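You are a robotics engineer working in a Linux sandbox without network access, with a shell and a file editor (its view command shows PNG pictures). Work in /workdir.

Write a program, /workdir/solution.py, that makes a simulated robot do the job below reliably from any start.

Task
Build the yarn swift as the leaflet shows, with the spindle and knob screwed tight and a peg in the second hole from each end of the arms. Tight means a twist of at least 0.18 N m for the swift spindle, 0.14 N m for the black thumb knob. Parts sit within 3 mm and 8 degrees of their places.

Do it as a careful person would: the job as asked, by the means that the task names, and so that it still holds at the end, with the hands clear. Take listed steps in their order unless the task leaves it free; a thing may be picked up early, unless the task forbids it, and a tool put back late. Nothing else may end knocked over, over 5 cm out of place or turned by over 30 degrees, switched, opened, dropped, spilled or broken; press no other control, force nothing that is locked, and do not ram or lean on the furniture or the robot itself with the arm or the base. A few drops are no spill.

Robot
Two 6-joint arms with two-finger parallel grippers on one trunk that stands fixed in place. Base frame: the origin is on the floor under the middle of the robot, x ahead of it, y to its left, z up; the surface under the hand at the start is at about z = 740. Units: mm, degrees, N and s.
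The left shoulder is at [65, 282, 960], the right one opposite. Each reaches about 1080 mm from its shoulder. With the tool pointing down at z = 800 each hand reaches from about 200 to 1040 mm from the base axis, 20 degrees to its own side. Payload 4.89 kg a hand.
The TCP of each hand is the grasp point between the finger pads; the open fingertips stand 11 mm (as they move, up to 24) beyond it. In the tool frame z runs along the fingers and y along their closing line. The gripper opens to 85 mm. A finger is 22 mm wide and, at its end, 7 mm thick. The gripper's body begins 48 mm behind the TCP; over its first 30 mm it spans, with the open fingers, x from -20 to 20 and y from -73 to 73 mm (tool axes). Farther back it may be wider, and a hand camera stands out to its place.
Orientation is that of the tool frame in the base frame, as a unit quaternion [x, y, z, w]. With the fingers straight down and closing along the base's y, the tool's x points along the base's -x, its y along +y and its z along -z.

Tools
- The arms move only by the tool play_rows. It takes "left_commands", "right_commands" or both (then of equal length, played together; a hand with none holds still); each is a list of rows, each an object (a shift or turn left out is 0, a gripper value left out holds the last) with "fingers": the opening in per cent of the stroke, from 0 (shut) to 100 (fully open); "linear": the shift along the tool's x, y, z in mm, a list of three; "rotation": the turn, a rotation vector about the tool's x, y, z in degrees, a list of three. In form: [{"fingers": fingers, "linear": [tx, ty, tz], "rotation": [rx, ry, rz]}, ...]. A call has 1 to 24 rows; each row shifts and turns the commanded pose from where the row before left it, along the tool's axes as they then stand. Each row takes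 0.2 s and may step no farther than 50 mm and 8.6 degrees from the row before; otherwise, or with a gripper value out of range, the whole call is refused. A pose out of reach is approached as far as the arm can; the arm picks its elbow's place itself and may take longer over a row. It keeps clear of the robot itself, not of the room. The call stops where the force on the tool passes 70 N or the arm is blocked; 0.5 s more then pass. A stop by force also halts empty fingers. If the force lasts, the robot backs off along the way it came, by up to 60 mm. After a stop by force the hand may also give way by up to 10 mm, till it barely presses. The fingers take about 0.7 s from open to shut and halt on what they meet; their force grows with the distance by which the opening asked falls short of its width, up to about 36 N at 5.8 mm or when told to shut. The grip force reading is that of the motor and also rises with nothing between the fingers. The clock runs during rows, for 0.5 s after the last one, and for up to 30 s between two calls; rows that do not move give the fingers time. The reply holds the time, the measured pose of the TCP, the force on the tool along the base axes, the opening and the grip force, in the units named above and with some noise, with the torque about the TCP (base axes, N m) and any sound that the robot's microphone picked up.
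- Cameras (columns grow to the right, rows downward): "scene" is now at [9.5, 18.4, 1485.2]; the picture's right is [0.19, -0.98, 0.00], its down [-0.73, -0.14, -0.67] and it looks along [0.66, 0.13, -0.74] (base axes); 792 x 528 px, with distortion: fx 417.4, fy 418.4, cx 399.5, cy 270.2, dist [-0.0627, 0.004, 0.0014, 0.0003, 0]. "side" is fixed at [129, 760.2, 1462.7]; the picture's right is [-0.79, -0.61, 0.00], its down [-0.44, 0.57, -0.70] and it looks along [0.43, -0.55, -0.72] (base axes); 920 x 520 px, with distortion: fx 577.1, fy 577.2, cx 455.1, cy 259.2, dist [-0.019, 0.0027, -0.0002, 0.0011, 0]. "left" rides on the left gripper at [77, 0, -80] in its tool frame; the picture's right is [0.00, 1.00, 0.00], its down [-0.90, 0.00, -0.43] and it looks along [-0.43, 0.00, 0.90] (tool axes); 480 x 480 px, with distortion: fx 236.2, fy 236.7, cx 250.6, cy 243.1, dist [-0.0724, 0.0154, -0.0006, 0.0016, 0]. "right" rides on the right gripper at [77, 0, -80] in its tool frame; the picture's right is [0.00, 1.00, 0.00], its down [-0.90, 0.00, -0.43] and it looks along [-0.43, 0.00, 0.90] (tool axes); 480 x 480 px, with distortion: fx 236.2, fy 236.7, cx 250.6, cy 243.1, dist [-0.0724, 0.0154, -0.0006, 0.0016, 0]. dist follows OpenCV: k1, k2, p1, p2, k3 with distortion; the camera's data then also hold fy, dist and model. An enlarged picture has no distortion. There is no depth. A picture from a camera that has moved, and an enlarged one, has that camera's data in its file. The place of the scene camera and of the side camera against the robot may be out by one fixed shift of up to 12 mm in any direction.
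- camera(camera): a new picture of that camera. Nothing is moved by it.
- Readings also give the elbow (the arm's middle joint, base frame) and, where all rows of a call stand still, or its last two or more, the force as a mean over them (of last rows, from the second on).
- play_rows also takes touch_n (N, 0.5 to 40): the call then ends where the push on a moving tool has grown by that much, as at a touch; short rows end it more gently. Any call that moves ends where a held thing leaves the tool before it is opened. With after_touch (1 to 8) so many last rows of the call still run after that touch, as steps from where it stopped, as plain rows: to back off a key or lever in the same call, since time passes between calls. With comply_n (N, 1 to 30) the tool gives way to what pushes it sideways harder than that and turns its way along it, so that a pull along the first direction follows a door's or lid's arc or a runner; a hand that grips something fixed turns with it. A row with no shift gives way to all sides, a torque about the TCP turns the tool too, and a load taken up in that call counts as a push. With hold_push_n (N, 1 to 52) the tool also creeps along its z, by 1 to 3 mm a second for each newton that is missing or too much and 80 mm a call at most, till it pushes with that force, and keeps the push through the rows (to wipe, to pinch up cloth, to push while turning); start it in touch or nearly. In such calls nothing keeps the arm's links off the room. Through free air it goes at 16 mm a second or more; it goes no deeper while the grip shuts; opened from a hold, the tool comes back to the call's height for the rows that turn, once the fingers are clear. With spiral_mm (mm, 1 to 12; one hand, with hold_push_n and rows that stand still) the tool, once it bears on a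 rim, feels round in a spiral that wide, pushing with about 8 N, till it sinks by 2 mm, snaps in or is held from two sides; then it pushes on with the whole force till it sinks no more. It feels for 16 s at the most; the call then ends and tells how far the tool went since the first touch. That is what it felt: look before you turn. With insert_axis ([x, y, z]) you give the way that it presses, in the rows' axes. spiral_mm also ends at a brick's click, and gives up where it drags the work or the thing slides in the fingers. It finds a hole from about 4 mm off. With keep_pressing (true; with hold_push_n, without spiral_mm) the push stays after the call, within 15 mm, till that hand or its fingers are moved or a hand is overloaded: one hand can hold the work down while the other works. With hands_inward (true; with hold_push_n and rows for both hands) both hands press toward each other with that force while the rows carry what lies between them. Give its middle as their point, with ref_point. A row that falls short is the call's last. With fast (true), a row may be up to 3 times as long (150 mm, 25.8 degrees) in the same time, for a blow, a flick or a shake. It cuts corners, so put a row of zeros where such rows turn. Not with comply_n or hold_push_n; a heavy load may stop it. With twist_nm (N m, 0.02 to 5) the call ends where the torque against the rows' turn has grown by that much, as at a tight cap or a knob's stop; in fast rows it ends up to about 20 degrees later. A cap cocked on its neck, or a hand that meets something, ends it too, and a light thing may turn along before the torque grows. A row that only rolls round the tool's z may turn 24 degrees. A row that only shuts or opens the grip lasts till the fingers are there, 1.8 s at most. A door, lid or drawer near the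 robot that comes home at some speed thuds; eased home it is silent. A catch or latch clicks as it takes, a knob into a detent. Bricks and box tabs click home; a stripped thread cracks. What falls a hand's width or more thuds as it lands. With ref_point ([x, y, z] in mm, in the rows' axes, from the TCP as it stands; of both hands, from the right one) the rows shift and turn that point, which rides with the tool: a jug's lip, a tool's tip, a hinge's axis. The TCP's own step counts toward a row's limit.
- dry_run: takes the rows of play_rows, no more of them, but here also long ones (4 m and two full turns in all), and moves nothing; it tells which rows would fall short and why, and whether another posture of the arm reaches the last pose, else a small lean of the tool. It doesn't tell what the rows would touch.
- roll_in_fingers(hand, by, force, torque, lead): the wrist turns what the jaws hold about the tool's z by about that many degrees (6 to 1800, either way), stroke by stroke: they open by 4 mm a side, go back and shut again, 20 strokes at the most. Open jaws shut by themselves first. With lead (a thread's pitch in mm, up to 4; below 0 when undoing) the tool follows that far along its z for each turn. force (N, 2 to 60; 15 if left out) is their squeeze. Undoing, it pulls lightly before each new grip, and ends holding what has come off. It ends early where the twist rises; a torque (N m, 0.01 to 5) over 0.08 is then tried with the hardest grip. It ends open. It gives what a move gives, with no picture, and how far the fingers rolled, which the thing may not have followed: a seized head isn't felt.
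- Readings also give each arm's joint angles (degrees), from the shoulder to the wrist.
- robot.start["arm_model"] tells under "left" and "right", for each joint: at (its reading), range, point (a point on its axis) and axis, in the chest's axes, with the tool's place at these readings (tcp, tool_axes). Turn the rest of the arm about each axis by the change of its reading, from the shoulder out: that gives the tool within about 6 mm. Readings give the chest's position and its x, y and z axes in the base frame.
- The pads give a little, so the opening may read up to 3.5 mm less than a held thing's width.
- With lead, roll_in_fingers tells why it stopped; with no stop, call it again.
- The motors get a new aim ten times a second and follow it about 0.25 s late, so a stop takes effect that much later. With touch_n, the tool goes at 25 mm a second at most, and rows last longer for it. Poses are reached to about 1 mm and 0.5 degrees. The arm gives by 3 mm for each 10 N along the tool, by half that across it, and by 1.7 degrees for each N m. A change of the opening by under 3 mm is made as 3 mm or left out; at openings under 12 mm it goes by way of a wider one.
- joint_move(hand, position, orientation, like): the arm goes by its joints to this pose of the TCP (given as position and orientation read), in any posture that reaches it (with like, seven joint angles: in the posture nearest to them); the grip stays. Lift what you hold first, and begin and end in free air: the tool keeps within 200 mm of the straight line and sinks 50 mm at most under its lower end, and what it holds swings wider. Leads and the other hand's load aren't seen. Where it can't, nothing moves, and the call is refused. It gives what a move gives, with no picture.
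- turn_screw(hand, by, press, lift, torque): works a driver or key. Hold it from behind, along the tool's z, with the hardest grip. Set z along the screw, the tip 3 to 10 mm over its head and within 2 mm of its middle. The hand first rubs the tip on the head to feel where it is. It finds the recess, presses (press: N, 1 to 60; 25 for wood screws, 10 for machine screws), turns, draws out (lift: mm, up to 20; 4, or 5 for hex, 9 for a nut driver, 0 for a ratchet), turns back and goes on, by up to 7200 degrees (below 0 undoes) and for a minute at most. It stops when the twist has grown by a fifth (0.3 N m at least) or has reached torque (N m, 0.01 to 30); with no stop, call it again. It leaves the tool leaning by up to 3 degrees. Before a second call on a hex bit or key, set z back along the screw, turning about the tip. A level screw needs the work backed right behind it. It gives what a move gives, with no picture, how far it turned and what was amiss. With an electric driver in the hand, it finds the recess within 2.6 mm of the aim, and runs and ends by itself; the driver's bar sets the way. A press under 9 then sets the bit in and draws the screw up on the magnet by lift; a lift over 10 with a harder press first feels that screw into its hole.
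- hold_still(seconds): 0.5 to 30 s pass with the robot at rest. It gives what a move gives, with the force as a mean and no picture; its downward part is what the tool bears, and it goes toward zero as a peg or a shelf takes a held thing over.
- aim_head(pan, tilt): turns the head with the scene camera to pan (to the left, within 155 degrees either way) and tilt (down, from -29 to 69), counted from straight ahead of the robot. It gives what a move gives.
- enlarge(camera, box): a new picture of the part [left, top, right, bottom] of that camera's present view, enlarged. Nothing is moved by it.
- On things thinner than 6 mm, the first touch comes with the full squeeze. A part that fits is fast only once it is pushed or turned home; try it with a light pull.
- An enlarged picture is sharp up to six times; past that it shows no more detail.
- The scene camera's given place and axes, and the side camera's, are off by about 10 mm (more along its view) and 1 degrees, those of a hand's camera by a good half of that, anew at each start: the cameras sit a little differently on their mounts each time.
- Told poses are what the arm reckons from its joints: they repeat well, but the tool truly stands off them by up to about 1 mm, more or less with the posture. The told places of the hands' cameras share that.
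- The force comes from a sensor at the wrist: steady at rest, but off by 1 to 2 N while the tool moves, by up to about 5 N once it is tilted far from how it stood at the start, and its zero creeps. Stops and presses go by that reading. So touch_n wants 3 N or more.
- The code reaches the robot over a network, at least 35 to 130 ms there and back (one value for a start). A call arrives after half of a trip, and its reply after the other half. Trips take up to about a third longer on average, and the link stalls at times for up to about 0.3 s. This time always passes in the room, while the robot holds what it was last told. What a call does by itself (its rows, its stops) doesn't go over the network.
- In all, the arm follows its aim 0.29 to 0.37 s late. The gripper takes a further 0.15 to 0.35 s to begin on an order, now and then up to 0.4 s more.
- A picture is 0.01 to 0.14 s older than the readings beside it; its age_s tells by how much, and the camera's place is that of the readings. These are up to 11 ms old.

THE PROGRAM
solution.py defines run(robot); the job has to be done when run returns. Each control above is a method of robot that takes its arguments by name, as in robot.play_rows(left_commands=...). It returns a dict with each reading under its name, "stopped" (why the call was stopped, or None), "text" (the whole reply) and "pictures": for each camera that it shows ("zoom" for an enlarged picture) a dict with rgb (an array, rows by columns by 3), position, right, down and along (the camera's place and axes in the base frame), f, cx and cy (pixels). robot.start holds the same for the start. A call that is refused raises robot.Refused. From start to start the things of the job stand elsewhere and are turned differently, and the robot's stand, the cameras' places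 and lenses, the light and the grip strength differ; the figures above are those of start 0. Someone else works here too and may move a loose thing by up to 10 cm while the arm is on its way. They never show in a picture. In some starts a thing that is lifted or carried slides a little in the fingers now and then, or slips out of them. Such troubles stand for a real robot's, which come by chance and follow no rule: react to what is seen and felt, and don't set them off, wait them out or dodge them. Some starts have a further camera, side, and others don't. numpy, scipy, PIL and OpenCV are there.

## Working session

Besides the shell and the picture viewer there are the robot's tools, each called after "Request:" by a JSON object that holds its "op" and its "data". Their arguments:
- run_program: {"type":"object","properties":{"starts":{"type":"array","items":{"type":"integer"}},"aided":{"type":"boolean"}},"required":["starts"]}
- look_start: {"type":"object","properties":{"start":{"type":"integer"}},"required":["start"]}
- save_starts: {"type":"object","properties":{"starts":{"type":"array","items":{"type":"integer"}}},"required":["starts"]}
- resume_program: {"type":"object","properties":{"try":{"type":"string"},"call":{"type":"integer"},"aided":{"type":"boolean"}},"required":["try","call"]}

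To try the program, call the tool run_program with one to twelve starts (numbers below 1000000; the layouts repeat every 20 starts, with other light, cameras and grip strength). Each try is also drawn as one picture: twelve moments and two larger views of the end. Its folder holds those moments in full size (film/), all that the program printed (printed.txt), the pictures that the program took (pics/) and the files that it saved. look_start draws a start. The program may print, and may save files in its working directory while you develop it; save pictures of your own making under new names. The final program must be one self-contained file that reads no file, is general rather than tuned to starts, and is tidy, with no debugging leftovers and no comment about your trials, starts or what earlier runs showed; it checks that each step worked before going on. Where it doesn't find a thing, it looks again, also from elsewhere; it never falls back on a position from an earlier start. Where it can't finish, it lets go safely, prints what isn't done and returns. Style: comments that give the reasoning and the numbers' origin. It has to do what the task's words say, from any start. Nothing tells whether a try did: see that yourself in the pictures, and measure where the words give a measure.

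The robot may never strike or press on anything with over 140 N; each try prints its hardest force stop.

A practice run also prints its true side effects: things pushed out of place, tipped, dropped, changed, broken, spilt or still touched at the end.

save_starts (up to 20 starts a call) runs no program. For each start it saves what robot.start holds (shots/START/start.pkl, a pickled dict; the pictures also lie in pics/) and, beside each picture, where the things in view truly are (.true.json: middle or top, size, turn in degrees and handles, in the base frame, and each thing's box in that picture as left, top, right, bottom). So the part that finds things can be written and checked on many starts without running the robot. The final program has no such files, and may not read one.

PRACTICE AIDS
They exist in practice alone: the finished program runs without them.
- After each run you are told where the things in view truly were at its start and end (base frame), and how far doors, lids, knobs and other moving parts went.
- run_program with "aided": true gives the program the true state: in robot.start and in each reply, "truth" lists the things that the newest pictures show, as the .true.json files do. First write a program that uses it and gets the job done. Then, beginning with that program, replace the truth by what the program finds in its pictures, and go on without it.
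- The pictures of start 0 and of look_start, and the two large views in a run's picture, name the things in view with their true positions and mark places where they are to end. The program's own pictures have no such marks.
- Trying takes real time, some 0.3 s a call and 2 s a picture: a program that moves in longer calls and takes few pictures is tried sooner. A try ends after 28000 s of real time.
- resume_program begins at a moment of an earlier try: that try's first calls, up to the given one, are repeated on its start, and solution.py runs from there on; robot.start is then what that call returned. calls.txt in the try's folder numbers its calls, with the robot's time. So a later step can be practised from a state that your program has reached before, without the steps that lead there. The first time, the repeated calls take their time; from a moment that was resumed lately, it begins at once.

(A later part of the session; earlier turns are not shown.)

Request:
{"op": "run_program", "data": {"starts": [5,10,13,14,15,16,17,18], "aided": true}}

```text
start 5: the program ran to its end; ended at 1721 s after 1084 calls; force stops 0; side effects: none; picture: runs/040_start5/film.png
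truly, at the start (base frame, mm): notched swift foot middle [617.0, 134.0, 752.0], turned 81.0 degrees; swift cross foot middle [595.0, 360.0, 758.0], turned 0.0 degrees; wooden spacer middle [532.0, -150.0, 757.0], turned 73.0 degrees; nylon bearing ring middle [460.0, -70.0, 750.0], turned -19.0 degrees; brass washer middle [689.0, -334.0, 744.0], turned 40.0 degrees; pale swift arm middle [595.0, 520.0, 755.0], turned 0.0 degrees; dark swift arm middle [595.0, 440.0, 755.0], turned 0.0 degrees; yarn peg middle [704.0, -96.0, 800.0], turned -85.0 degrees; yarn peg middle [710.0, -171.0, 800.0], turned -85.0 degrees; yarn peg middle [716.0, -246.0, 800.0], turned -85.0 degrees; yarn peg middle [636.0, -252.0, 800.0], turned -85.0 degrees; swift spindle middle [624.0, -103.0, 801.0], turned -85.0 degrees; black thumb knob middle [484.0, -275.0, 756.0], turned 170.0 degrees; parts board middle [595.0, 440.0, 743.0], turned -90.0 degrees; leaflet middle [911.0, 191.0, 873.0], turned -91.0 degrees; parts board middle [595.0, -180.0, 754.0], turned -85.0 degrees
truly, at the end (base frame, mm): notched swift foot middle [557.0, 128.0, 752.0], turned 44.0 degrees; swift cross foot middle [557.0, 127.0, 752.0], turned -45.0 degrees; wooden spacer middle [557.0, 127.0, 791.0], turned 62.0 degrees; nylon bearing ring middle [556.0, 128.0, 806.0], turned 27.0 degrees; brass washer middle [557.0, 128.0, 833.0], turned 57.0 degrees; pale swift arm middle [556.0, 128.0, 820.0], turned 43.0 degrees; dark swift arm middle [556.0, 128.0, 820.0], turned -46.0 degrees; yarn peg middle [462.0, 40.0, 866.0], turned 101.0 degrees; yarn peg middle [650.0, 215.0, 866.0], turned -84.0 degrees; yarn peg middle [467.0, 220.0, 866.0], turned -45.0 degrees; yarn peg middle [646.0, 36.0, 866.0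], turned -15.0 degrees; swift spindle middle [557.0, 128.0, 796.0], turned -103.0 degrees; black thumb knob middle [557.0, 128.0, 849.0], turned -24.0 degrees; parts board middle [595.0, 440.0, 743.0], turned -90.0 degrees; parts board middle [595.0, -180.0, 754.0], turned -85.0 degrees
1710 done: set the four pegs

start 10: the program ran to its end; ended at 394 s after 272 calls; force stops 0; side effects: none; picture: runs/040_start10/film.png
truly, at the start (base frame, mm): notched swift foot middle [779.0, -111.0, 752.0], turned 23.0 degrees; swift cross foot middle [773.0, 190.0, 756.0], turned 5.0 degrees; wooden spacer middle [704.0, -251.0, 757.0], turned -138.0 degrees; nylon bearing ring middle [707.0, -320.0, 750.0], turned 77.0 degrees; brass washer middle [650.0, -477.0, 748.0], turned 163.0 degrees; pale swift arm middle [720.0, 391.0, 755.0], turned 6.0 degrees; dark swift arm middle [729.0, 312.0, 755.0], turned 6.0 degrees; yarn peg middle [860.0, -275.0, 800.0], turned -90.0 degrees; yarn peg middle [860.0, -350.0, 800.0], turned -90.0 degrees; yarn peg middle [860.0, -425.0, 800.0], turned -90.0 degrees; yarn peg middle [780.0, -425.0, 800.0], turned -90.0 degrees; swift spindle middle [780.0, -275.0, 801.0], turned -90.0 degrees; black thumb knob middle [579.0, -447.0, 754.0], turned 137.0 degrees; parts board middle [729.0, 312.0, 743.0], turned -84.0 degrees; parts board middle [745.0, -350.0, 754.0], turned -90.0 degrees
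truly, at the end (base frame, mm): notched swift foot middle [701.0, -10.0, 752.0], turned 49.0 degrees; swift cross foot middle [728.0, -2.0, 769.0], turned -7.0 degrees; wooden spacer middle [704.0, -251.0, 757.0], turned -138.0 degrees; nylon bearing ring middle [707.0, -320.0, 750.0], turned 77.0 degrees; brass washer middle [650.0, -477.0, 748.0], turned 163.0 degrees; pale swift arm middle [720.0, 391.0, 755.0], turned 6.0 degrees; dark swift arm middle [729.0, 312.0, 755.0], turned 6.0 degrees; yarn peg middle [860.0, -275.0, 800.0], turned -90.0 degrees; yarn peg middle [860.0, -350.0, 800.0], turned -90.0 degrees; yarn peg middle [860.0, -425.0, 800.0], turned -90.0 degrees; yarn peg middle [780.0, -425.0, 800.0], turned -90.0 degrees; swift spindle middle [780.0, -275.0, 801.0], turned -90.0 degrees; black thumb knob middle [579.0, -447.0, 754.0], turned 137.0 degrees; parts board middle [745.0, -350.0, 754.0], turned -90.0 degrees; parts board middle [729.0, 312.0, 743.0], turned -84.0 degrees
382 stopped, because the cross foot could not be fitted

start 13: the program ran to its end; ended at 872 s after 517 calls; force stops 0; side effects: none; picture: runs/040_start13/film.png
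truly, at the start (base frame, mm): notched swift foot middle [669.0, -61.0, 752.0], turned 96.0 degrees; swift cross foot middle [589.0, 188.0, 758.0], turned 11.0 degrees; wooden spacer middle [612.0, -389.0, 757.0], turned 164.0 degrees; nylon bearing ring middle [482.0, -320.0, 749.0], turned 122.0 degrees; brass washer middle [576.0, -217.0, 744.0], turned -101.0 degrees; pale swift arm middle [675.0, 424.0, 753.0], turned 2.0 degrees; dark swift arm middle [626.0, 291.0, 755.0], turned -2.0 degrees; yarn peg middle [760.0, -275.0, 800.0], turned -90.0 degrees; yarn peg middle [760.0, -350.0, 800.0], turned -90.0 degrees; yarn peg middle [760.0, -425.0, 800.0], turned -90.0 degrees; yarn peg middle [680.0, -425.0, 800.0], turned -90.0 degrees; swift spindle middle [680.0, -275.0, 801.0], turned -90.0 degrees; black thumb knob middle [538.0, -456.0, 756.0], turned 39.0 degrees; parts board middle [645.0, -350.0, 754.0], turned -90.0 degrees; parts board middle [626.0, 291.0, 743.0], turned -92.0 degrees; leaflet middle [962.0, 76.0, 873.0], turned -92.0 degrees
truly, at the end (base frame, mm): notched swift foot middle [604.0, -33.0, 752.0], turned 129.0 degrees; swift cross foot middle [604.0, -33.0, 752.0], turned 40.0 degrees; wooden spacer middle [572.0, -361.0, 763.0], turned 0.0 degrees; nylon bearing ring middle [482.0, -320.0, 749.0], turned 122.0 degrees; brass washer middle [576.0, -217.0, 744.0], turned -101.0 degrees; pale swift arm middle [675.0, 424.0, 753.0], turned 2.0 degrees; dark swift arm middle [626.0, 291.0, 755.0], turned -2.0 degrees; yarn peg middle [760.0, -275.0, 800.0], turned -90.0 degrees; yarn peg middle [760.0, -350.0, 800.0], turned -90.0 degrees; yarn peg middle [760.0, -425.0, 800.0], turned -90.0 degrees; yarn peg middle [680.0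, -425.0, 800.0], turned -90.0 degrees; swift spindle middle [604.0, -33.0, 796.0], turned 6.0 degrees; black thumb knob middle [538.0, -456.0, 756.0], turned 39.0 degrees; parts board middle [645.0, -350.0, 754.0], turned -90.0 degrees; parts board middle [626.0, 291.0, 743.0], turned -92.0 degrees
862 stopped, because the spacer could not be fitted

start 14: the program ran to its end; ended at 3029 s after 1825 calls; force stops 0; side effects: swift peg2 on the floor; picture: runs/040_start14/film.png
truly, at the start (base frame, mm): notched swift foot middle [563.0, 96.0, 752.0], turned -112.0 degrees; swift cross foot middle [599.0, 312.0, 758.0], turned 0.0 degrees; wooden spacer middle [476.0, -340.0, 757.0], turned -14.0 degrees; nylon bearing ring middle [554.0, -133.0, 750.0], turned 147.0 degrees; brass washer middle [423.0, -261.0, 744.0], turned 87.0 degrees; pale swift arm middle [598.0, 472.0, 755.0], turned 0.0 degrees; dark swift arm middle [598.0, 392.0, 755.0], turned 0.0 degrees; yarn peg middle [710.0, -175.0, 800.0], turned -90.0 degrees; yarn peg middle [710.0, -250.0, 800.0], turned -90.0 degrees; yarn peg middle [710.0, -325.0, 800.0], turned -90.0 degrees; yarn peg middle [630.0, -325.0, 800.0], turned -90.0 degrees; swift spindle middle [630.0, -175.0, 801.0], turned -90.0 degrees; black thumb knob middle [531.0, -343.0, 756.0], turned -82.0 degrees; parts board middle [595.0, -250.0, 754.0], turned -90.0 degrees; parts board middle [598.0, 392.0, 743.0], turned -90.0 degrees; leaflet middle [924.0, 175.0, 873.0], turned -82.0 degrees
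truly, at the end (base frame, mm): notched swift foot middle [520.0, 80.0, 752.0], turned -143.0 degrees; swift cross foot middle [520.0, 80.0, 752.0], turned -52.0 degrees; wooden spacer middle [520.0, 81.0, 791.0], turned 164.0 degrees; nylon bearing ring middle [520.0, 80.0, 806.0], turned 124.0 degrees; brass washer middle [520.0, 80.0, 833.0], turned 110.0 degrees; pale swift arm middle [519.0, 80.0, 820.0], turned 36.0 degrees; dark swift arm middle [519.0, 80.0, 820.0], turned 127.0 degrees; yarn peg middle [624.0, 155.0, 866.0], turned -75.0 degrees; yarn peg middle [596.0, -22.0, 866.0], turned 105.0 degrees; yarn peg middle [175.0, -233.0, 9.0], turned -152.0 degrees; yarn peg middle [443.0, 183.0, 866.0], turned -89.0 degrees; swift spindle middle [520.0, 80.0, 796.0], turned -72.0 degrees; black thumb knob middle [520.0, 80.0, 849.0], turned 130.0 degrees; parts board middle [598.0, 392.0, 743.0], turned -90.0 degrees; parts board middle [580.0, -257.0, 754.0], turned -91.0 degrees
3018 stopped, because the peg is nowhere to be seen

start 15: the program ran to its end; ended at 1023 s after 581 calls; force stops 0; side effects: none; picture: runs/040_start15/film.png
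truly, at the start (base frame, mm): notched swift foot middle [661.0, 120.0, 752.0], turned -70.0 degrees; swift cross foot middle [615.0, 350.0, 758.0], turned -10.0 degrees; wooden spacer middle [481.0, -191.0, 756.0], turned 11.0 degrees; nylon bearing ring middle [611.0, -70.0, 748.0], turned 157.0 degrees; brass washer middle [514.0, -125.0, 750.0], turned 102.0 degrees; pale swift arm middle [644.0, 508.0, 755.0], turned -10.0 degrees; dark swift arm middle [630.0, 429.0, 755.0], turned -10.0 degrees; yarn peg middle [760.0, -125.0, 800.0], turned -90.0 degrees; yarn peg middle [760.0, -200.0, 800.0], turned -90.0 degrees; yarn peg middle [760.0, -275.0, 800.0], turned -90.0 degrees; yarn peg middle [680.0, -275.0, 800.0], turned -90.0 degrees; swift spindle middle [680.0, -125.0, 801.0], turned -90.0 degrees; black thumb knob middle [589.0, -267.0, 756.0], turned -169.0 degrees; parts board middle [645.0, -200.0, 754.0], turned -90.0 degrees; parts board middle [630.0, 429.0, 743.0], turned -100.0 degrees
truly, at the end (base frame, mm): notched swift foot middle [603.0, 96.0, 752.0], turned -46.0 degrees; swift cross foot middle [603.0, 96.0, 752.0], turned 44.0 degrees; wooden spacer middle [568.0, -185.0, 763.0], turned -1.0 degrees; nylon bearing ring middle [611.0, -70.0, 748.0], turned 157.0 degrees; brass washer middle [514.0, -125.0, 750.0], turned 102.0 degrees; pale swift arm middle [644.0, 508.0, 755.0], turned -10.0 degrees; dark swift arm middle [630.0, 429.0, 755.0], turned -10.0 degrees; yarn peg middle [761.0, -125.0, 800.0], turned -99.0 degrees; yarn peg middle [760.0, -200.0, 800.0], turned -90.0 degrees; yarn peg middle [760.0, -275.0, 800.0], turned -90.0 degrees; yarn peg middle [680.0, -275.0, 800.0], turned -90.0 degrees; swift spindle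 middle [603.0, 96.0, 796.0], turned -113.0 degrees; black thumb knob middle [589.0, -267.0, 756.0], turned -169.0 degrees; parts board middle [630.0, 429.0, 743.0], turned -100.0 degrees; parts board middle [645.0, -200.0, 754.0], turned -90.0 degrees
1012 stopped, because the spacer could not be fitted

start 16: the program ran to its end; ended at 726 s after 408 calls; force stops 0; side effects: none; picture: runs/040_start16/film.png
truly, at the start (base frame, mm): notched swift foot middle [596.0, 218.0, 752.0], turned 178.0 degrees; swift cross foot middle [605.0, 308.0, 758.0], turned 3.0 degrees; wooden spacer middle [446.0, -277.0, 757.0], turned 33.0 degrees; nylon bearing ring middle [630.0, -118.0, 748.0], turned -159.0 degrees; brass washer middle [694.0, -383.0, 744.0], turned 109.0 degrees; pale swift arm middle [597.0, 468.0, 755.0], turned 3.0 degrees; dark swift arm middle [601.0, 388.0, 755.0], turned 3.0 degrees; yarn peg middle [710.0, -175.0, 800.0], turned -90.0 degrees; yarn peg middle [710.0, -250.0, 800.0], turned -90.0 degrees; yarn peg middle [710.0, -325.0, 800.0], turned -90.0 degrees; yarn peg middle [630.0, -325.0, 800.0], turned -90.0 degrees; swift spindle middle [630.0, -175.0, 801.0], turned -90.0 degrees; black thumb knob middle [467.0, -375.0, 754.0], turned 79.0 degrees; parts board middle [595.0, -250.0, 754.0], turned -90.0 degrees; parts board middle [601.0, 388.0, 743.0], turned -87.0 degrees; leaflet middle [918.0, 201.0, 873.0], turned -90.0 degrees
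truly, at the end (base frame, mm): notched swift foot middle [571.0, 58.0, 752.0], turned -45.0 degrees; swift cross foot middle [572.0, 58.0, 752.0], turned 45.0 degrees; wooden spacer middle [446.0, -277.0, 757.0], turned 33.0 degrees; nylon bearing ring middle [630.0, -118.0, 748.0], turned -159.0 degrees; brass washer middle [694.0, -383.0, 744.0], turned 109.0 degrees; pale swift arm middle [597.0, 468.0, 755.0], turned 3.0 degrees; dark swift arm middle [601.0, 388.0, 755.0], turned 3.0 degrees; yarn peg middle [710.0, -175.0, 800.0], turned -90.0 degrees; yarn peg middle [710.0, -250.0, 800.0], turned -90.0 degrees; yarn peg middle [710.0, -325.0, 800.0], turned -90.0 degrees; yarn peg middle [630.0, -325.0, 800.0], turned -90.0 degrees; swift spindle middle [559.0, -151.0, 757.0], turned -84.0 degrees; black thumb knob middle [467.0, -375.0, 754.0], turned 79.0 degrees; parts board middle [601.0, 388.0, 743.0], turned -87.0 degrees; parts board middle [595.0, -250.0, 754.0], turned -90.0 degrees
713 stopped, because the spindle could not be fitted

start 17: the program ran to its end; ended at 259 s after 167 calls; force stops 0; side effects: swift ring on the floor; picture: runs/040_start17/film.png
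truly, at the start (base frame, mm): notched swift foot middle [668.0, 5.0, 752.0], turned -11.0 degrees; swift cross foot middle [688.0, 284.0, 758.0], turned 3.0 degrees; wooden spacer middle [580.0, -236.0, 757.0], turned 90.0 degrees; nylon bearing ring middle [531.0, -143.0, 749.0], turned -13.0 degrees; brass washer middle [547.0, -300.0, 750.0], turned -59.0 degrees; pale swift arm middle [681.0, 444.0, 755.0], turned 3.0 degrees; dark swift arm middle [684.0, 364.0, 755.0], turned 3.0 degrees; yarn peg middle [810.0, -175.0, 800.0], turned -90.0 degrees; yarn peg middle [810.0, -250.0, 800.0], turned -90.0 degrees; yarn peg middle [810.0, -325.0, 800.0], turned -90.0 degrees; yarn peg middle [730.0, -325.0, 800.0], turned -90.0 degrees; swift spindle middle [730.0, -175.0, 801.0], turned -90.0 degrees; black thumb knob middle [668.0, -383.0, 753.0], turned 121.0 degrees; parts board middle [695.0, -250.0, 754.0], turned -90.0 degrees; parts board middle [684.0, 364.0, 743.0], turned -87.0 degrees
truly, at the end (base frame, mm): notched swift foot middle [581.0, 187.0, 752.0], turned -29.0 degrees; swift cross foot middle [581.0, 187.0, 752.0], turned 60.0 degrees; wooden spacer middle [551.0, -62.0, 757.0], turned 105.0 degrees; nylon bearing ring middle [2877.0, -452.0, 21.0], turned -13.0 degrees; brass washer middle [536.0, -133.0, 750.0], turned -44.0 degrees; pale swift arm middle [679.0, 510.0, 755.0], turned -8.0 degrees; dark swift arm middle [668.0, 431.0, 755.0], turned -8.0 degrees; yarn peg middle [759.0, 55.0, 800.0], turned -73.0 degrees; yarn peg middle [777.0, -18.0, 800.0], turned -84.0 degrees; yarn peg middle [797.0, -91.0, 800.0], turned -72.0 degrees; yarn peg middle [720.0, -110.0, 800.0], turned -73.0 degrees; swift spindle middle [773.0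, -172.0, 751.0], turned -90.0 degrees; black thumb knob middle [668.0, -379.0, 750.0], turned 119.0 degrees; parts board middle [668.0, 432.0, 743.0], turned -98.0 degrees
239 stopped, because the cross foot is no longer in its place

start 18: the program ran to its end; ended at 858 s after 501 calls; force stops 0; side effects: none; picture: runs/040_start18/film.png
truly, at the start (base frame, mm): notched swift foot middle [653.0, 13.0, 752.0], turned -163.0 degrees; swift cross foot middle [674.0, 309.0, 756.0], turned 4.0 degrees; wooden spacer middle [601.0, -159.0, 757.0], turned 170.0 degrees; nylon bearing ring middle [483.0, -230.0, 750.0], turned 34.0 degrees; brass washer middle [565.0, -251.0, 750.0], turned 173.0 degrees; pale swift arm middle [618.0, 512.0, 755.0], turned 9.0 degrees; dark swift arm middle [631.0, 433.0, 755.0], turned 9.0 degrees; yarn peg middle [760.0, -125.0, 800.0], turned -90.0 degrees; yarn peg middle [760.0, -200.0, 800.0], turned -90.0 degrees; yarn peg middle [760.0, -275.0, 800.0], turned -90.0 degrees; yarn peg middle [680.0, -275.0, 800.0], turned -90.0 degrees; swift spindle middle [680.0, -125.0, 801.0], turned -90.0 degrees; black thumb knob middle [605.0, -332.0, 753.0], turned -104.0 degrees; parts board middle [645.0, -200.0, 754.0], turned -90.0 degrees; parts board middle [631.0, 433.0, 743.0], turned -81.0 degrees; leaflet middle [973.0, 214.0, 873.0], turned -83.0 degrees
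truly, at the end (base frame, mm): notched swift foot middle [604.0, 103.0, 752.0], turned -148.0 degrees; swift cross foot middle [604.0, 103.0, 752.0], turned -57.0 degrees; wooden spacer middle [601.0, -159.0, 757.0], turned 170.0 degrees; nylon bearing ring middle [483.0, -230.0, 750.0], turned 34.0 degrees; brass washer middle [565.0, -251.0, 750.0], turned 173.0 degrees; pale swift arm middle [618.0, 512.0, 755.0], turned 9.0 degrees; dark swift arm middle [631.0, 433.0, 755.0], turned 9.0 degrees; yarn peg middle [760.0, -125.0, 800.0], turned -90.0 degrees; yarn peg middle [760.0, -200.0, 800.0], turned -90.0 degrees; yarn peg middle [760.0, -275.0, 800.0], turned -90.0 degrees; yarn peg middle [680.0, -275.0, 800.0], turned -90.0 degrees; swift spindle middle [604.0, 103.0, 796.0], turned -81.0 degrees; black thumb knob middle [605.0, -332.0, 753.0], turned -104.0 degrees; parts board middle [631.0, 433.0, 743.0], turned -81.0 degrees; parts board middle [645.0, -200.0, 754.0], turned -90.0 degrees
844 stopped, because the spindle does not come tight
```

```bash
cd /workdir && wc -l src/*.py && cat build.sh && ls runs | tail -20
```

```text
015: peg 1.8mm off catches on chamfer (2.5 in), tilts arm 3deg with only 1N, then snaps -> other pegs ejected. Plan: precise aim + release at mouth so it drops in.
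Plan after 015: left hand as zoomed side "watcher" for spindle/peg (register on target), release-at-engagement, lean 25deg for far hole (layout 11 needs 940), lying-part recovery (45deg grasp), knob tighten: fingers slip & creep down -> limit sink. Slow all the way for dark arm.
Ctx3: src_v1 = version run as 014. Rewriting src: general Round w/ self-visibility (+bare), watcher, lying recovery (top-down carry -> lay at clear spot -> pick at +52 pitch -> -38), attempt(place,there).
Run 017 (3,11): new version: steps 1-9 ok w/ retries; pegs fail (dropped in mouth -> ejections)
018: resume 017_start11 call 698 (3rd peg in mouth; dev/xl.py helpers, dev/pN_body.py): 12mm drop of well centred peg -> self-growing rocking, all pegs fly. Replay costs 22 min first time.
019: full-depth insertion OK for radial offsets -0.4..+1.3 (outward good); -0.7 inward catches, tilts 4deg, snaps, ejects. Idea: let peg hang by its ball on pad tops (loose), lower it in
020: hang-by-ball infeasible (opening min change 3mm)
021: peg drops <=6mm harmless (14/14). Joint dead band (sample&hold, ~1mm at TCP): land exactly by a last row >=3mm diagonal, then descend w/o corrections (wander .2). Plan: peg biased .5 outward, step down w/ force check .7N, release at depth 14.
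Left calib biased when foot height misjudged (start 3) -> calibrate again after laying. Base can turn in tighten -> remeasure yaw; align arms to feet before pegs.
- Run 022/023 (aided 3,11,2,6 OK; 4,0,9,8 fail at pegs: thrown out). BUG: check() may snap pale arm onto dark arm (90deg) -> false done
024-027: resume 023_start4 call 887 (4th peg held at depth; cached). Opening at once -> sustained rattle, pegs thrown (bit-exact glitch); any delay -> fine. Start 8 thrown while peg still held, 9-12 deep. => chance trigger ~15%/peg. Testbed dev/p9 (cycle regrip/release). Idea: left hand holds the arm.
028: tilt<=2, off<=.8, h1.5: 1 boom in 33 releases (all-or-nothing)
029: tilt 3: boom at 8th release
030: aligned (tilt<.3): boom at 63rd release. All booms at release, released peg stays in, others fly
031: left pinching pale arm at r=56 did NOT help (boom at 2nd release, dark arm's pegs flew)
018 re-read: ONE peg alone sustains rattle (lateral, ~15 rad/s), arms calm once it is out. Next: V2 cage release (open to ~18.5 first), V1 no drop
032: cage release (17.5 first), tilt 3: boom at 17th
034: single peg booms too (bench() in xl.py goes on after booms). tilt3: h1.5 7/24, h0.3 2/23, mostly tilt about world y. Pegs thrown on table = 'side effects none' so recovery counts
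035: tilt<=1,h .3-1.5: 0/150 booms; pressing (h<0) 2/50. => make real tilt <=1deg, never press
ROOT CAUSE: measure_grip false closing-plane tilt (ball vs black links) -> real tilt 1.5-2deg. Fix: lower_end fit in zoomed front view (y,rx) + side (x,z,ry); drop force check (noise .3N), use sag of neighbour hole
037: side fit of far dark hole biased .5 (grazing; near rim hides bore) -> Countersunk model, nearer post, last fit in front view
038: 20/20 clean insertions
039 (1,7 ok; 5 foot not verified; 10 foot out of left reach; 12 dark arm; 13 washer)
Runs with 6 starts go in parallel (27 min). Plan after 039: calib without inspect; pitched bar grasps; ground map/board edge; rolled bars (double V handover, set down at home); discs on edge; slide swift away (make_room); stress harness with injected drops (dev/drop.py)
   113 src/a_head.py
   177 src/b_parts.py
   310 src/c_vision.py
   220 src/d_hand.py
   603 src/e_bench.py
   593 src/f_job.py
    88 src/z_debug.py
  2104 total
cd /workdir/src; cat a_head.py b_parts.py c_vision.py d_hand.py e_bench.py f_job.py > ../solution.py
[ "$1" = clean ] || cat z_debug.py >> ../solution.py
[ "$1" = clean ] || [ -z "$1" ] || cat ../dev/$1.py >> ../solution.py
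python3 -m py_compile ../solution.py && wc -l ../solution.py
033_start4
034_start4
035_start4
036_start4
037_start4
038_start4
039_start1
039_start10
039_start12
039_start13
039_start5
039_start7
040_start10
040_start13
040_start14
040_start15
040_start16
040_start17
040_start18
040_start5
```

```bash
cd /workdir && cat src/a_head.py src/b_parts.py
```

```text
"""Builds the yarn swift in the leaflet's order.

Units are mm, degrees and newtons, in the robot's base frame.  The left hand
handles the four bars and the right hand the small parts.  Every part is found
by its colour, measured by laying its outline over the edges in pictures of the
hand cameras, measured again in the fingers, set down under a touch guard and
then looked for in its seat.
"""
from collections import namedtuple

import cv2
import numpy as np
from scipy.optimize import least_squares
from scipy.spatial import cKDTree
from scipy.spatial.transform import Rotation

TABLE = 740.0  # height of the table, from the robot's description
X, Y, Z = np.eye(3)
RANDOM = np.random.default_rng(0)


class Trouble(Exception):
    """A step went wrong in a way that a new attempt may put right."""


class Slipped(Trouble):
    """A part has fallen out of the fingers."""


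class GiveUp(Exception):
    """The job cannot be finished."""


# ------------------------------------------------------------------ geometry

def turn(vector):
    """Rotation matrix (or a stack of them) for a rotation vector in degrees."""
    return Rotation.from_rotvec(vector, degrees=True).as_matrix()


def turn_of(matrix):
    return Rotation.from_matrix(matrix).as_rotvec(degrees=True)


def unit(vector):
    return vector / (np.linalg.norm(vector, axis=-1, keepdims=True) + 1e-9)


def heading(vector):
    return float(np.degrees(np.arctan2(vector[1], vector[0])))


def wrap(angle, period=360.0):
    return (angle + period / 2) % period - period / 2


def tilt_of(axis):
    """Angle between an axis and the vertical."""
    return float(np.degrees(np.arccos(np.clip(axis[2], -1, 1))))


def at_height(point, z):
    return np.array([point[0], point[1], z], float)


class Pose(namedtuple("Pose", "p R")):
    """A place and a set of axes; `a @ b` is pose b taken in the frame of a."""

    def __matmul__(self, other):
        return Pose(self.p + self.R @ other.p, self.R @ other.R)

    def inverse(self):
        return Pose(-self.R.T @ self.p, self.R.T)

    def shifted(self, shift):
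        return Pose(self.p + shift, self.R)

    def points(self, local):
        return self.p + np.asarray(local, float) @ self.R.T

    def moved(self, local):
        """The same axes at a point that is given in them."""
        return Pose(self.points(local), self.R)

    @property
    def axis(self):
        return self.R[:, 2]

    @property
    def tilt(self):
        return tilt_of(self.axis)

    @property
    def yaw(self):
        return heading(self.R[:, 0])

    @property
    def roll(self):
        """The turn about its own x, to the nearest quarter."""
        return 90 * round(heading(self.R[2, :0:-1]) / 90)


def upright(point, yaw=0.0):
    return Pose(np.array(point, float), turn(Z * yaw))


def downward(yaw=0.0, pitch=0.0):
    """Tool axes, fingers down.  At yaw 0 the camera is on the robot's side.

    A positive pitch raises the camera and points the fingers toward its side.
    """
    return turn(Z * yaw) @ np.diag([-1.0, 1.0, -1.0]) @ turn(Y * pitch)


# --------------------------------------------------------------------- parts
# A part's origin is the middle of its underside; z is up and a bar lies along
# x.  Sizes were measured on the kit's parts.  An outline is a list of points
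# with their tangents, one row of six numbers each.

def arc(centre, radius, count, span=360.0, u=X, v=Y):
    angle = np.radians(((np.arange(count) + 0.5) / count - 0.5) * span)[:, None]
    return np.hstack([centre + radius * (np.cos(angle) * u + np.sin(angle) * v),
                      np.cos(angle) * v - np.sin(angle) * u])


def line(start, end, count):
    start, end = np.array(start, float), np.array(end, float)
    share = ((np.arange(count) + 0.5) / count)[:, None]
    return np.hstack([start + share * (end - start), np.tile(unit(end - start), (count, 1))])


class Bar:
    """A foot or an arm, with a half-lap notch in its top or its underside."""
    round = tall = False

    def __init__(self, name, colour, length, width, height, holes, notch_up):
        self.name, self.colour, self.holes, self.notch_up = name, colour, holes, notch_up
        self.length, self.width, self.height, self.bare = length, width, height, self

    def outline(self, eye):
        end, side, top = self.length / 2, self.width / 2, self.height
        notch = side + 0.5
        edges = []
        for s in (1, -1):
            # The edges have a 1.5 mm chamfer; a side that faces the camera
            # shows its lower edge as well.
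            levels = [(side, top - 1.4)] + [(side, 1.0)] * int(s * eye[1] > side + 20)
            for y, z in levels:
                edges += [line([k * (notch + 2), s * y, z], [k * (end - 8), s * y, z], 16) for k in (1, -1)]
            edges.append(line([s * end, 8 - side, top - 1], [s * end, side - 8, top - 1], 6))
            if self.notch_up:
                edges += [line([s * notch, 3 - side, top], [s * notch, side - 3, top], 6),
                          line([3 - notch, s * side, top / 2], [notch - 3, s * side, top / 2], 4)]
        for x, radius in self.holes:
            z = (top / 2 if self.notch_up and x == 0 else top) - (1.0 if radius > 3.55 else 0.0)
            edges.append(arc([x, 0, z], radius, 24 if x == 0 else 12))
        return np.vstack(edges)

    def rolled(self, roll):
        """An upright bar that looks like this one rolled by quarter turns, and its pose in this one's frame."""
        flat = roll % 180 == 0
        width, height = (self.width, self.height) if flat else (self.height, self.width)
        double = Bar(self.name, self.colour, self.length, width, height,
                     self.holes if flat else [], flat and self.notch_up == (roll == 0))
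        return double, Pose(Z * self.height / 2, turn(-X * roll)).moved(-Z * height / 2)

    def contains(self, points):
        """A bar's outline leaves out by itself what the bar hides."""
        return np.zeros(points.shape[:-1], bool)

    def patches(self, lying=False):
        """Points that show the part's colour, and points that must not."""
        end, top = self.length / 2, self.height
        along = np.linspace(10 - end, end - 10, 14)
        inside = [[x, s * (self.width / 2 - 6), top] for x in along for s in (1, -1)]
        outside = [[s * (end + gap), y, top] for s in (1, -1) for gap in (8, 16) for y in (-6, 6)]
        outside += [[x, s * (self.width / 2 + 8), top] for x in along[1::4] for s in (1, -1)]
        return np.array(inside), np.array(outside)

    def body(self):
        """Points over the part's surface, for clearance checks."""
        return np.array([[x, y, z] for x in np.linspace(-0.5, 0.5, 61) * self.length
                         for y in np.linspace(-0.5, 0.5, 5) * self.width for z in (0, self.height)])


class Round:
    """A turned part.  Its outline is drawn with x pointing toward the camera.

    circles are its sharp edges (radius, z), walls its solid stretches (radius,
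    z, radius, z), ball is (radius, z), and face is the (radius, z) of the
    coloured top that the search looks for.  stem holds the circles and walls
    of a lower end that a socket or hole hides; `bare` is the part with them.
    """
    round = True

    def __init__(self, name, colour, width, height, circles, walls=(), ball=None, face=None, stem=None):
        self.name, self.colour, self.width, self.height = name, colour, width, height
        self.circles, self.walls, self.ball = circles, walls, ball
        self.face = face or (width / 2, height)
        self.length, self.tall = max(width, height), height > 2 * width
        self.bare = self if stem is None else Round(name, colour, width, height, circles + stem[0],
                                                    walls + stem[1], ball, face)

    def lower_end(self, top):
        """The bare part up to that height."""
        return Round(self.name, None, self.width, top, [c for c in self.bare.circles if c[1] <= top],
                     [w for w in self.bare.walls if w[3] <= top])

    def outline(self, eye):
        edges = [arc(Z * z, r, int(12 + 2 * r)) for r, z in self.circles]
        for r0, z0, r1, z1 in self.walls:
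            edges += [line([0, s * r0, z0], [0, s * r1, z1], int(2 + (z1 - z0) / 3)) for s in (1, -1)]
        if self.ball:
            r, z = self.ball
            edges.append(arc(Z * z, r, 36, span=260, u=np.cross(unit(eye - Z * z), Y)))
        return np.vstack(edges)

    def contains(self, points):
        """Which points lie more than 0.5 mm deep in the part."""
        radius, height = np.hypot(points[..., 0], points[..., 1]) + 0.5, points[..., 2]
        inside = [(z0 < height) & (height < z1) & (radius < r0 + (r1 - r0) * (height - z0) / (z1 - z0))
                  for r0, z0, r1, z1 in self.walls]
        if self.ball:
            inside.append(np.hypot(radius, height - self.ball[1]) < self.ball[0])
        return np.any(inside + [height < -1e3], axis=0)

    def patches(self, lying=False):
        if self.ball or lying:
            flanks = [(r0, z) for r0, z0, _, z1 in self.walls for z in np.arange(z0 + 2, z1 - 1, 5.0)]
            inside = [[0, s * 0.4 * r, z] for r, z in flanks for s in (1, -1)]
            outside = [[0, s * (r + 6), z] for r, z in flanks for s in (1, -1)]
            return np.array(inside), np.array(outside + [[0, s, self.height + 6] for s in (-4, 4)])
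        r, z = self.face
        return arc(Z * z, max(r - 4, 8.5), 12)[:, :3], arc(Z * z, r + 5, 12, span=240, u=-X)[:, :3]

    def body(self):
        return np.vstack([arc(Z * z, r0, 12)[:, :3] for r0, z0, _, z1 in self.bare.walls
                          for z in np.linspace(z0, z1, int(2 + (z1 - z0) / 10))]
                         + [arc(Z * self.height, 5, 6)[:, :3]])


class Countersunk(Round):
    """A hole with a 45 degree chamfer, whose near rim hides its bore from a low camera."""

    def __init__(self, name, bore, chamfer):
        super().__init__(name, None, bore, 0, [(bore / 2, -chamfer), (bore / 2 + chamfer, 0)])
        self.rim = bore / 2 + chamfer

    def contains(self, points):
        depth = -points[..., 2]
        return (depth > 0) & (np.hypot(points[..., 0], points[..., 1]) > self.rim - depth + 0.1)


ARM_HOLES = [(s * x, 5.0) for x in (95, 128, 161) for s in (1, -1)]
SECOND_HOLE = 128.0  # from the middle of an arm: the second hole from its end

NOTCHED_FOOT = Bar("notched foot", "pale", 280, 40, 24, [(0, 3.55)], notch_up=True)
CROSS_FOOT = Bar("cross foot", "dark", 280, 40, 24, [(0, 3.6)], notch_up=False)
PALE_ARM = Bar("pale arm", "pale", 360, 34, 18, [(0, 4.4)] + ARM_HOLES, notch_up=True)
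DARK_ARM = Bar("dark arm", "dark", 360, 34, 18, [(0, 4.4)] + ARM_HOLES, notch_up=False)
SPACER = Round("spacer", "pale", 34, 22, [(17, 20.8), (4.4, 20.8), (17, 0.6), (4.4, 1.2)], [(17, 1.5, 17, 20.5)])
RING = Round("nylon ring", "white", 42, 9, [(21, 7.8), (4.4, 7.8), (21, 0.3)], [(21, 0.8, 21, 7.4)])
WASHER = Round("brass washer", "brass", 24, 9, [(12, 8.1), (11.2, 9), (4.4, 8.1), (5.2, 9), (11.9, 0.5)],
               [(12, 0.8, 12, 7.7)])
KNOB = Round("thumb knob", "black", 30, 20, [(14, 19.4), (14.8, 14), (14.9, 0.6), (3.6, 0)], [(15, 1, 15, 17)])
SPINDLE = Round("spindle", "steel", 26, 108, [(12.4, 37.8), (2.85, 108.3), (12.6, 22.1)],
                [(3.9, 39, 3.9, 106), (13, 22.6, 13, 37.4)], face=(13, 38), stem=([(2.2, 0.5)], [(3, 1.5, 3, 21)]))
PEG = Round("peg", "pale", 18, 106, [], [(8, 17, 8, 42), (8, 42, 6.6, 86)], ball=(9.2, 97),
            stem=([(8, 16.1), (3.9, 0.3)], [(4.55, 1.5, 4.55, 15)]))
SOCKET = Round("socket", "black", 18, 16, [], [(9, 0, 9, 16)])

# Single features to aim at, each with its origin in the plane of its mouth.
FOOT_HOLE = Round("foot's hole", None, 7, 0, [(3.55, 0)])
PEG_HOLE = Countersunk("peg hole", 10, 1.2)
ROD_TIP = Round("rod's tip", None, 8, 0, [(2.85, 0.3)], [(3.9, -12, 3.9, -2)])
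KNOB_BORE = Round("knob's bore", None, 7, 0, [(3.6, 0)])


def middle(part, pose):
    return pose.moved(Z * part.height / 2)


def on_side(part, centre, direction):
    """The pose of a round part that lies with its top toward `direction`."""
    return Pose(centre, turn(Z * direction) @ turn(Y * 90)).moved(-Z * part.height / 2)


def about_middle(part, pose, rotation):
    """The part's pose after a turn about its middle, given in its own axes."""
    return (middle(part, pose) @ Pose(np.zeros(3), turn(rotation))).moved(-Z * part.height / 2)
```

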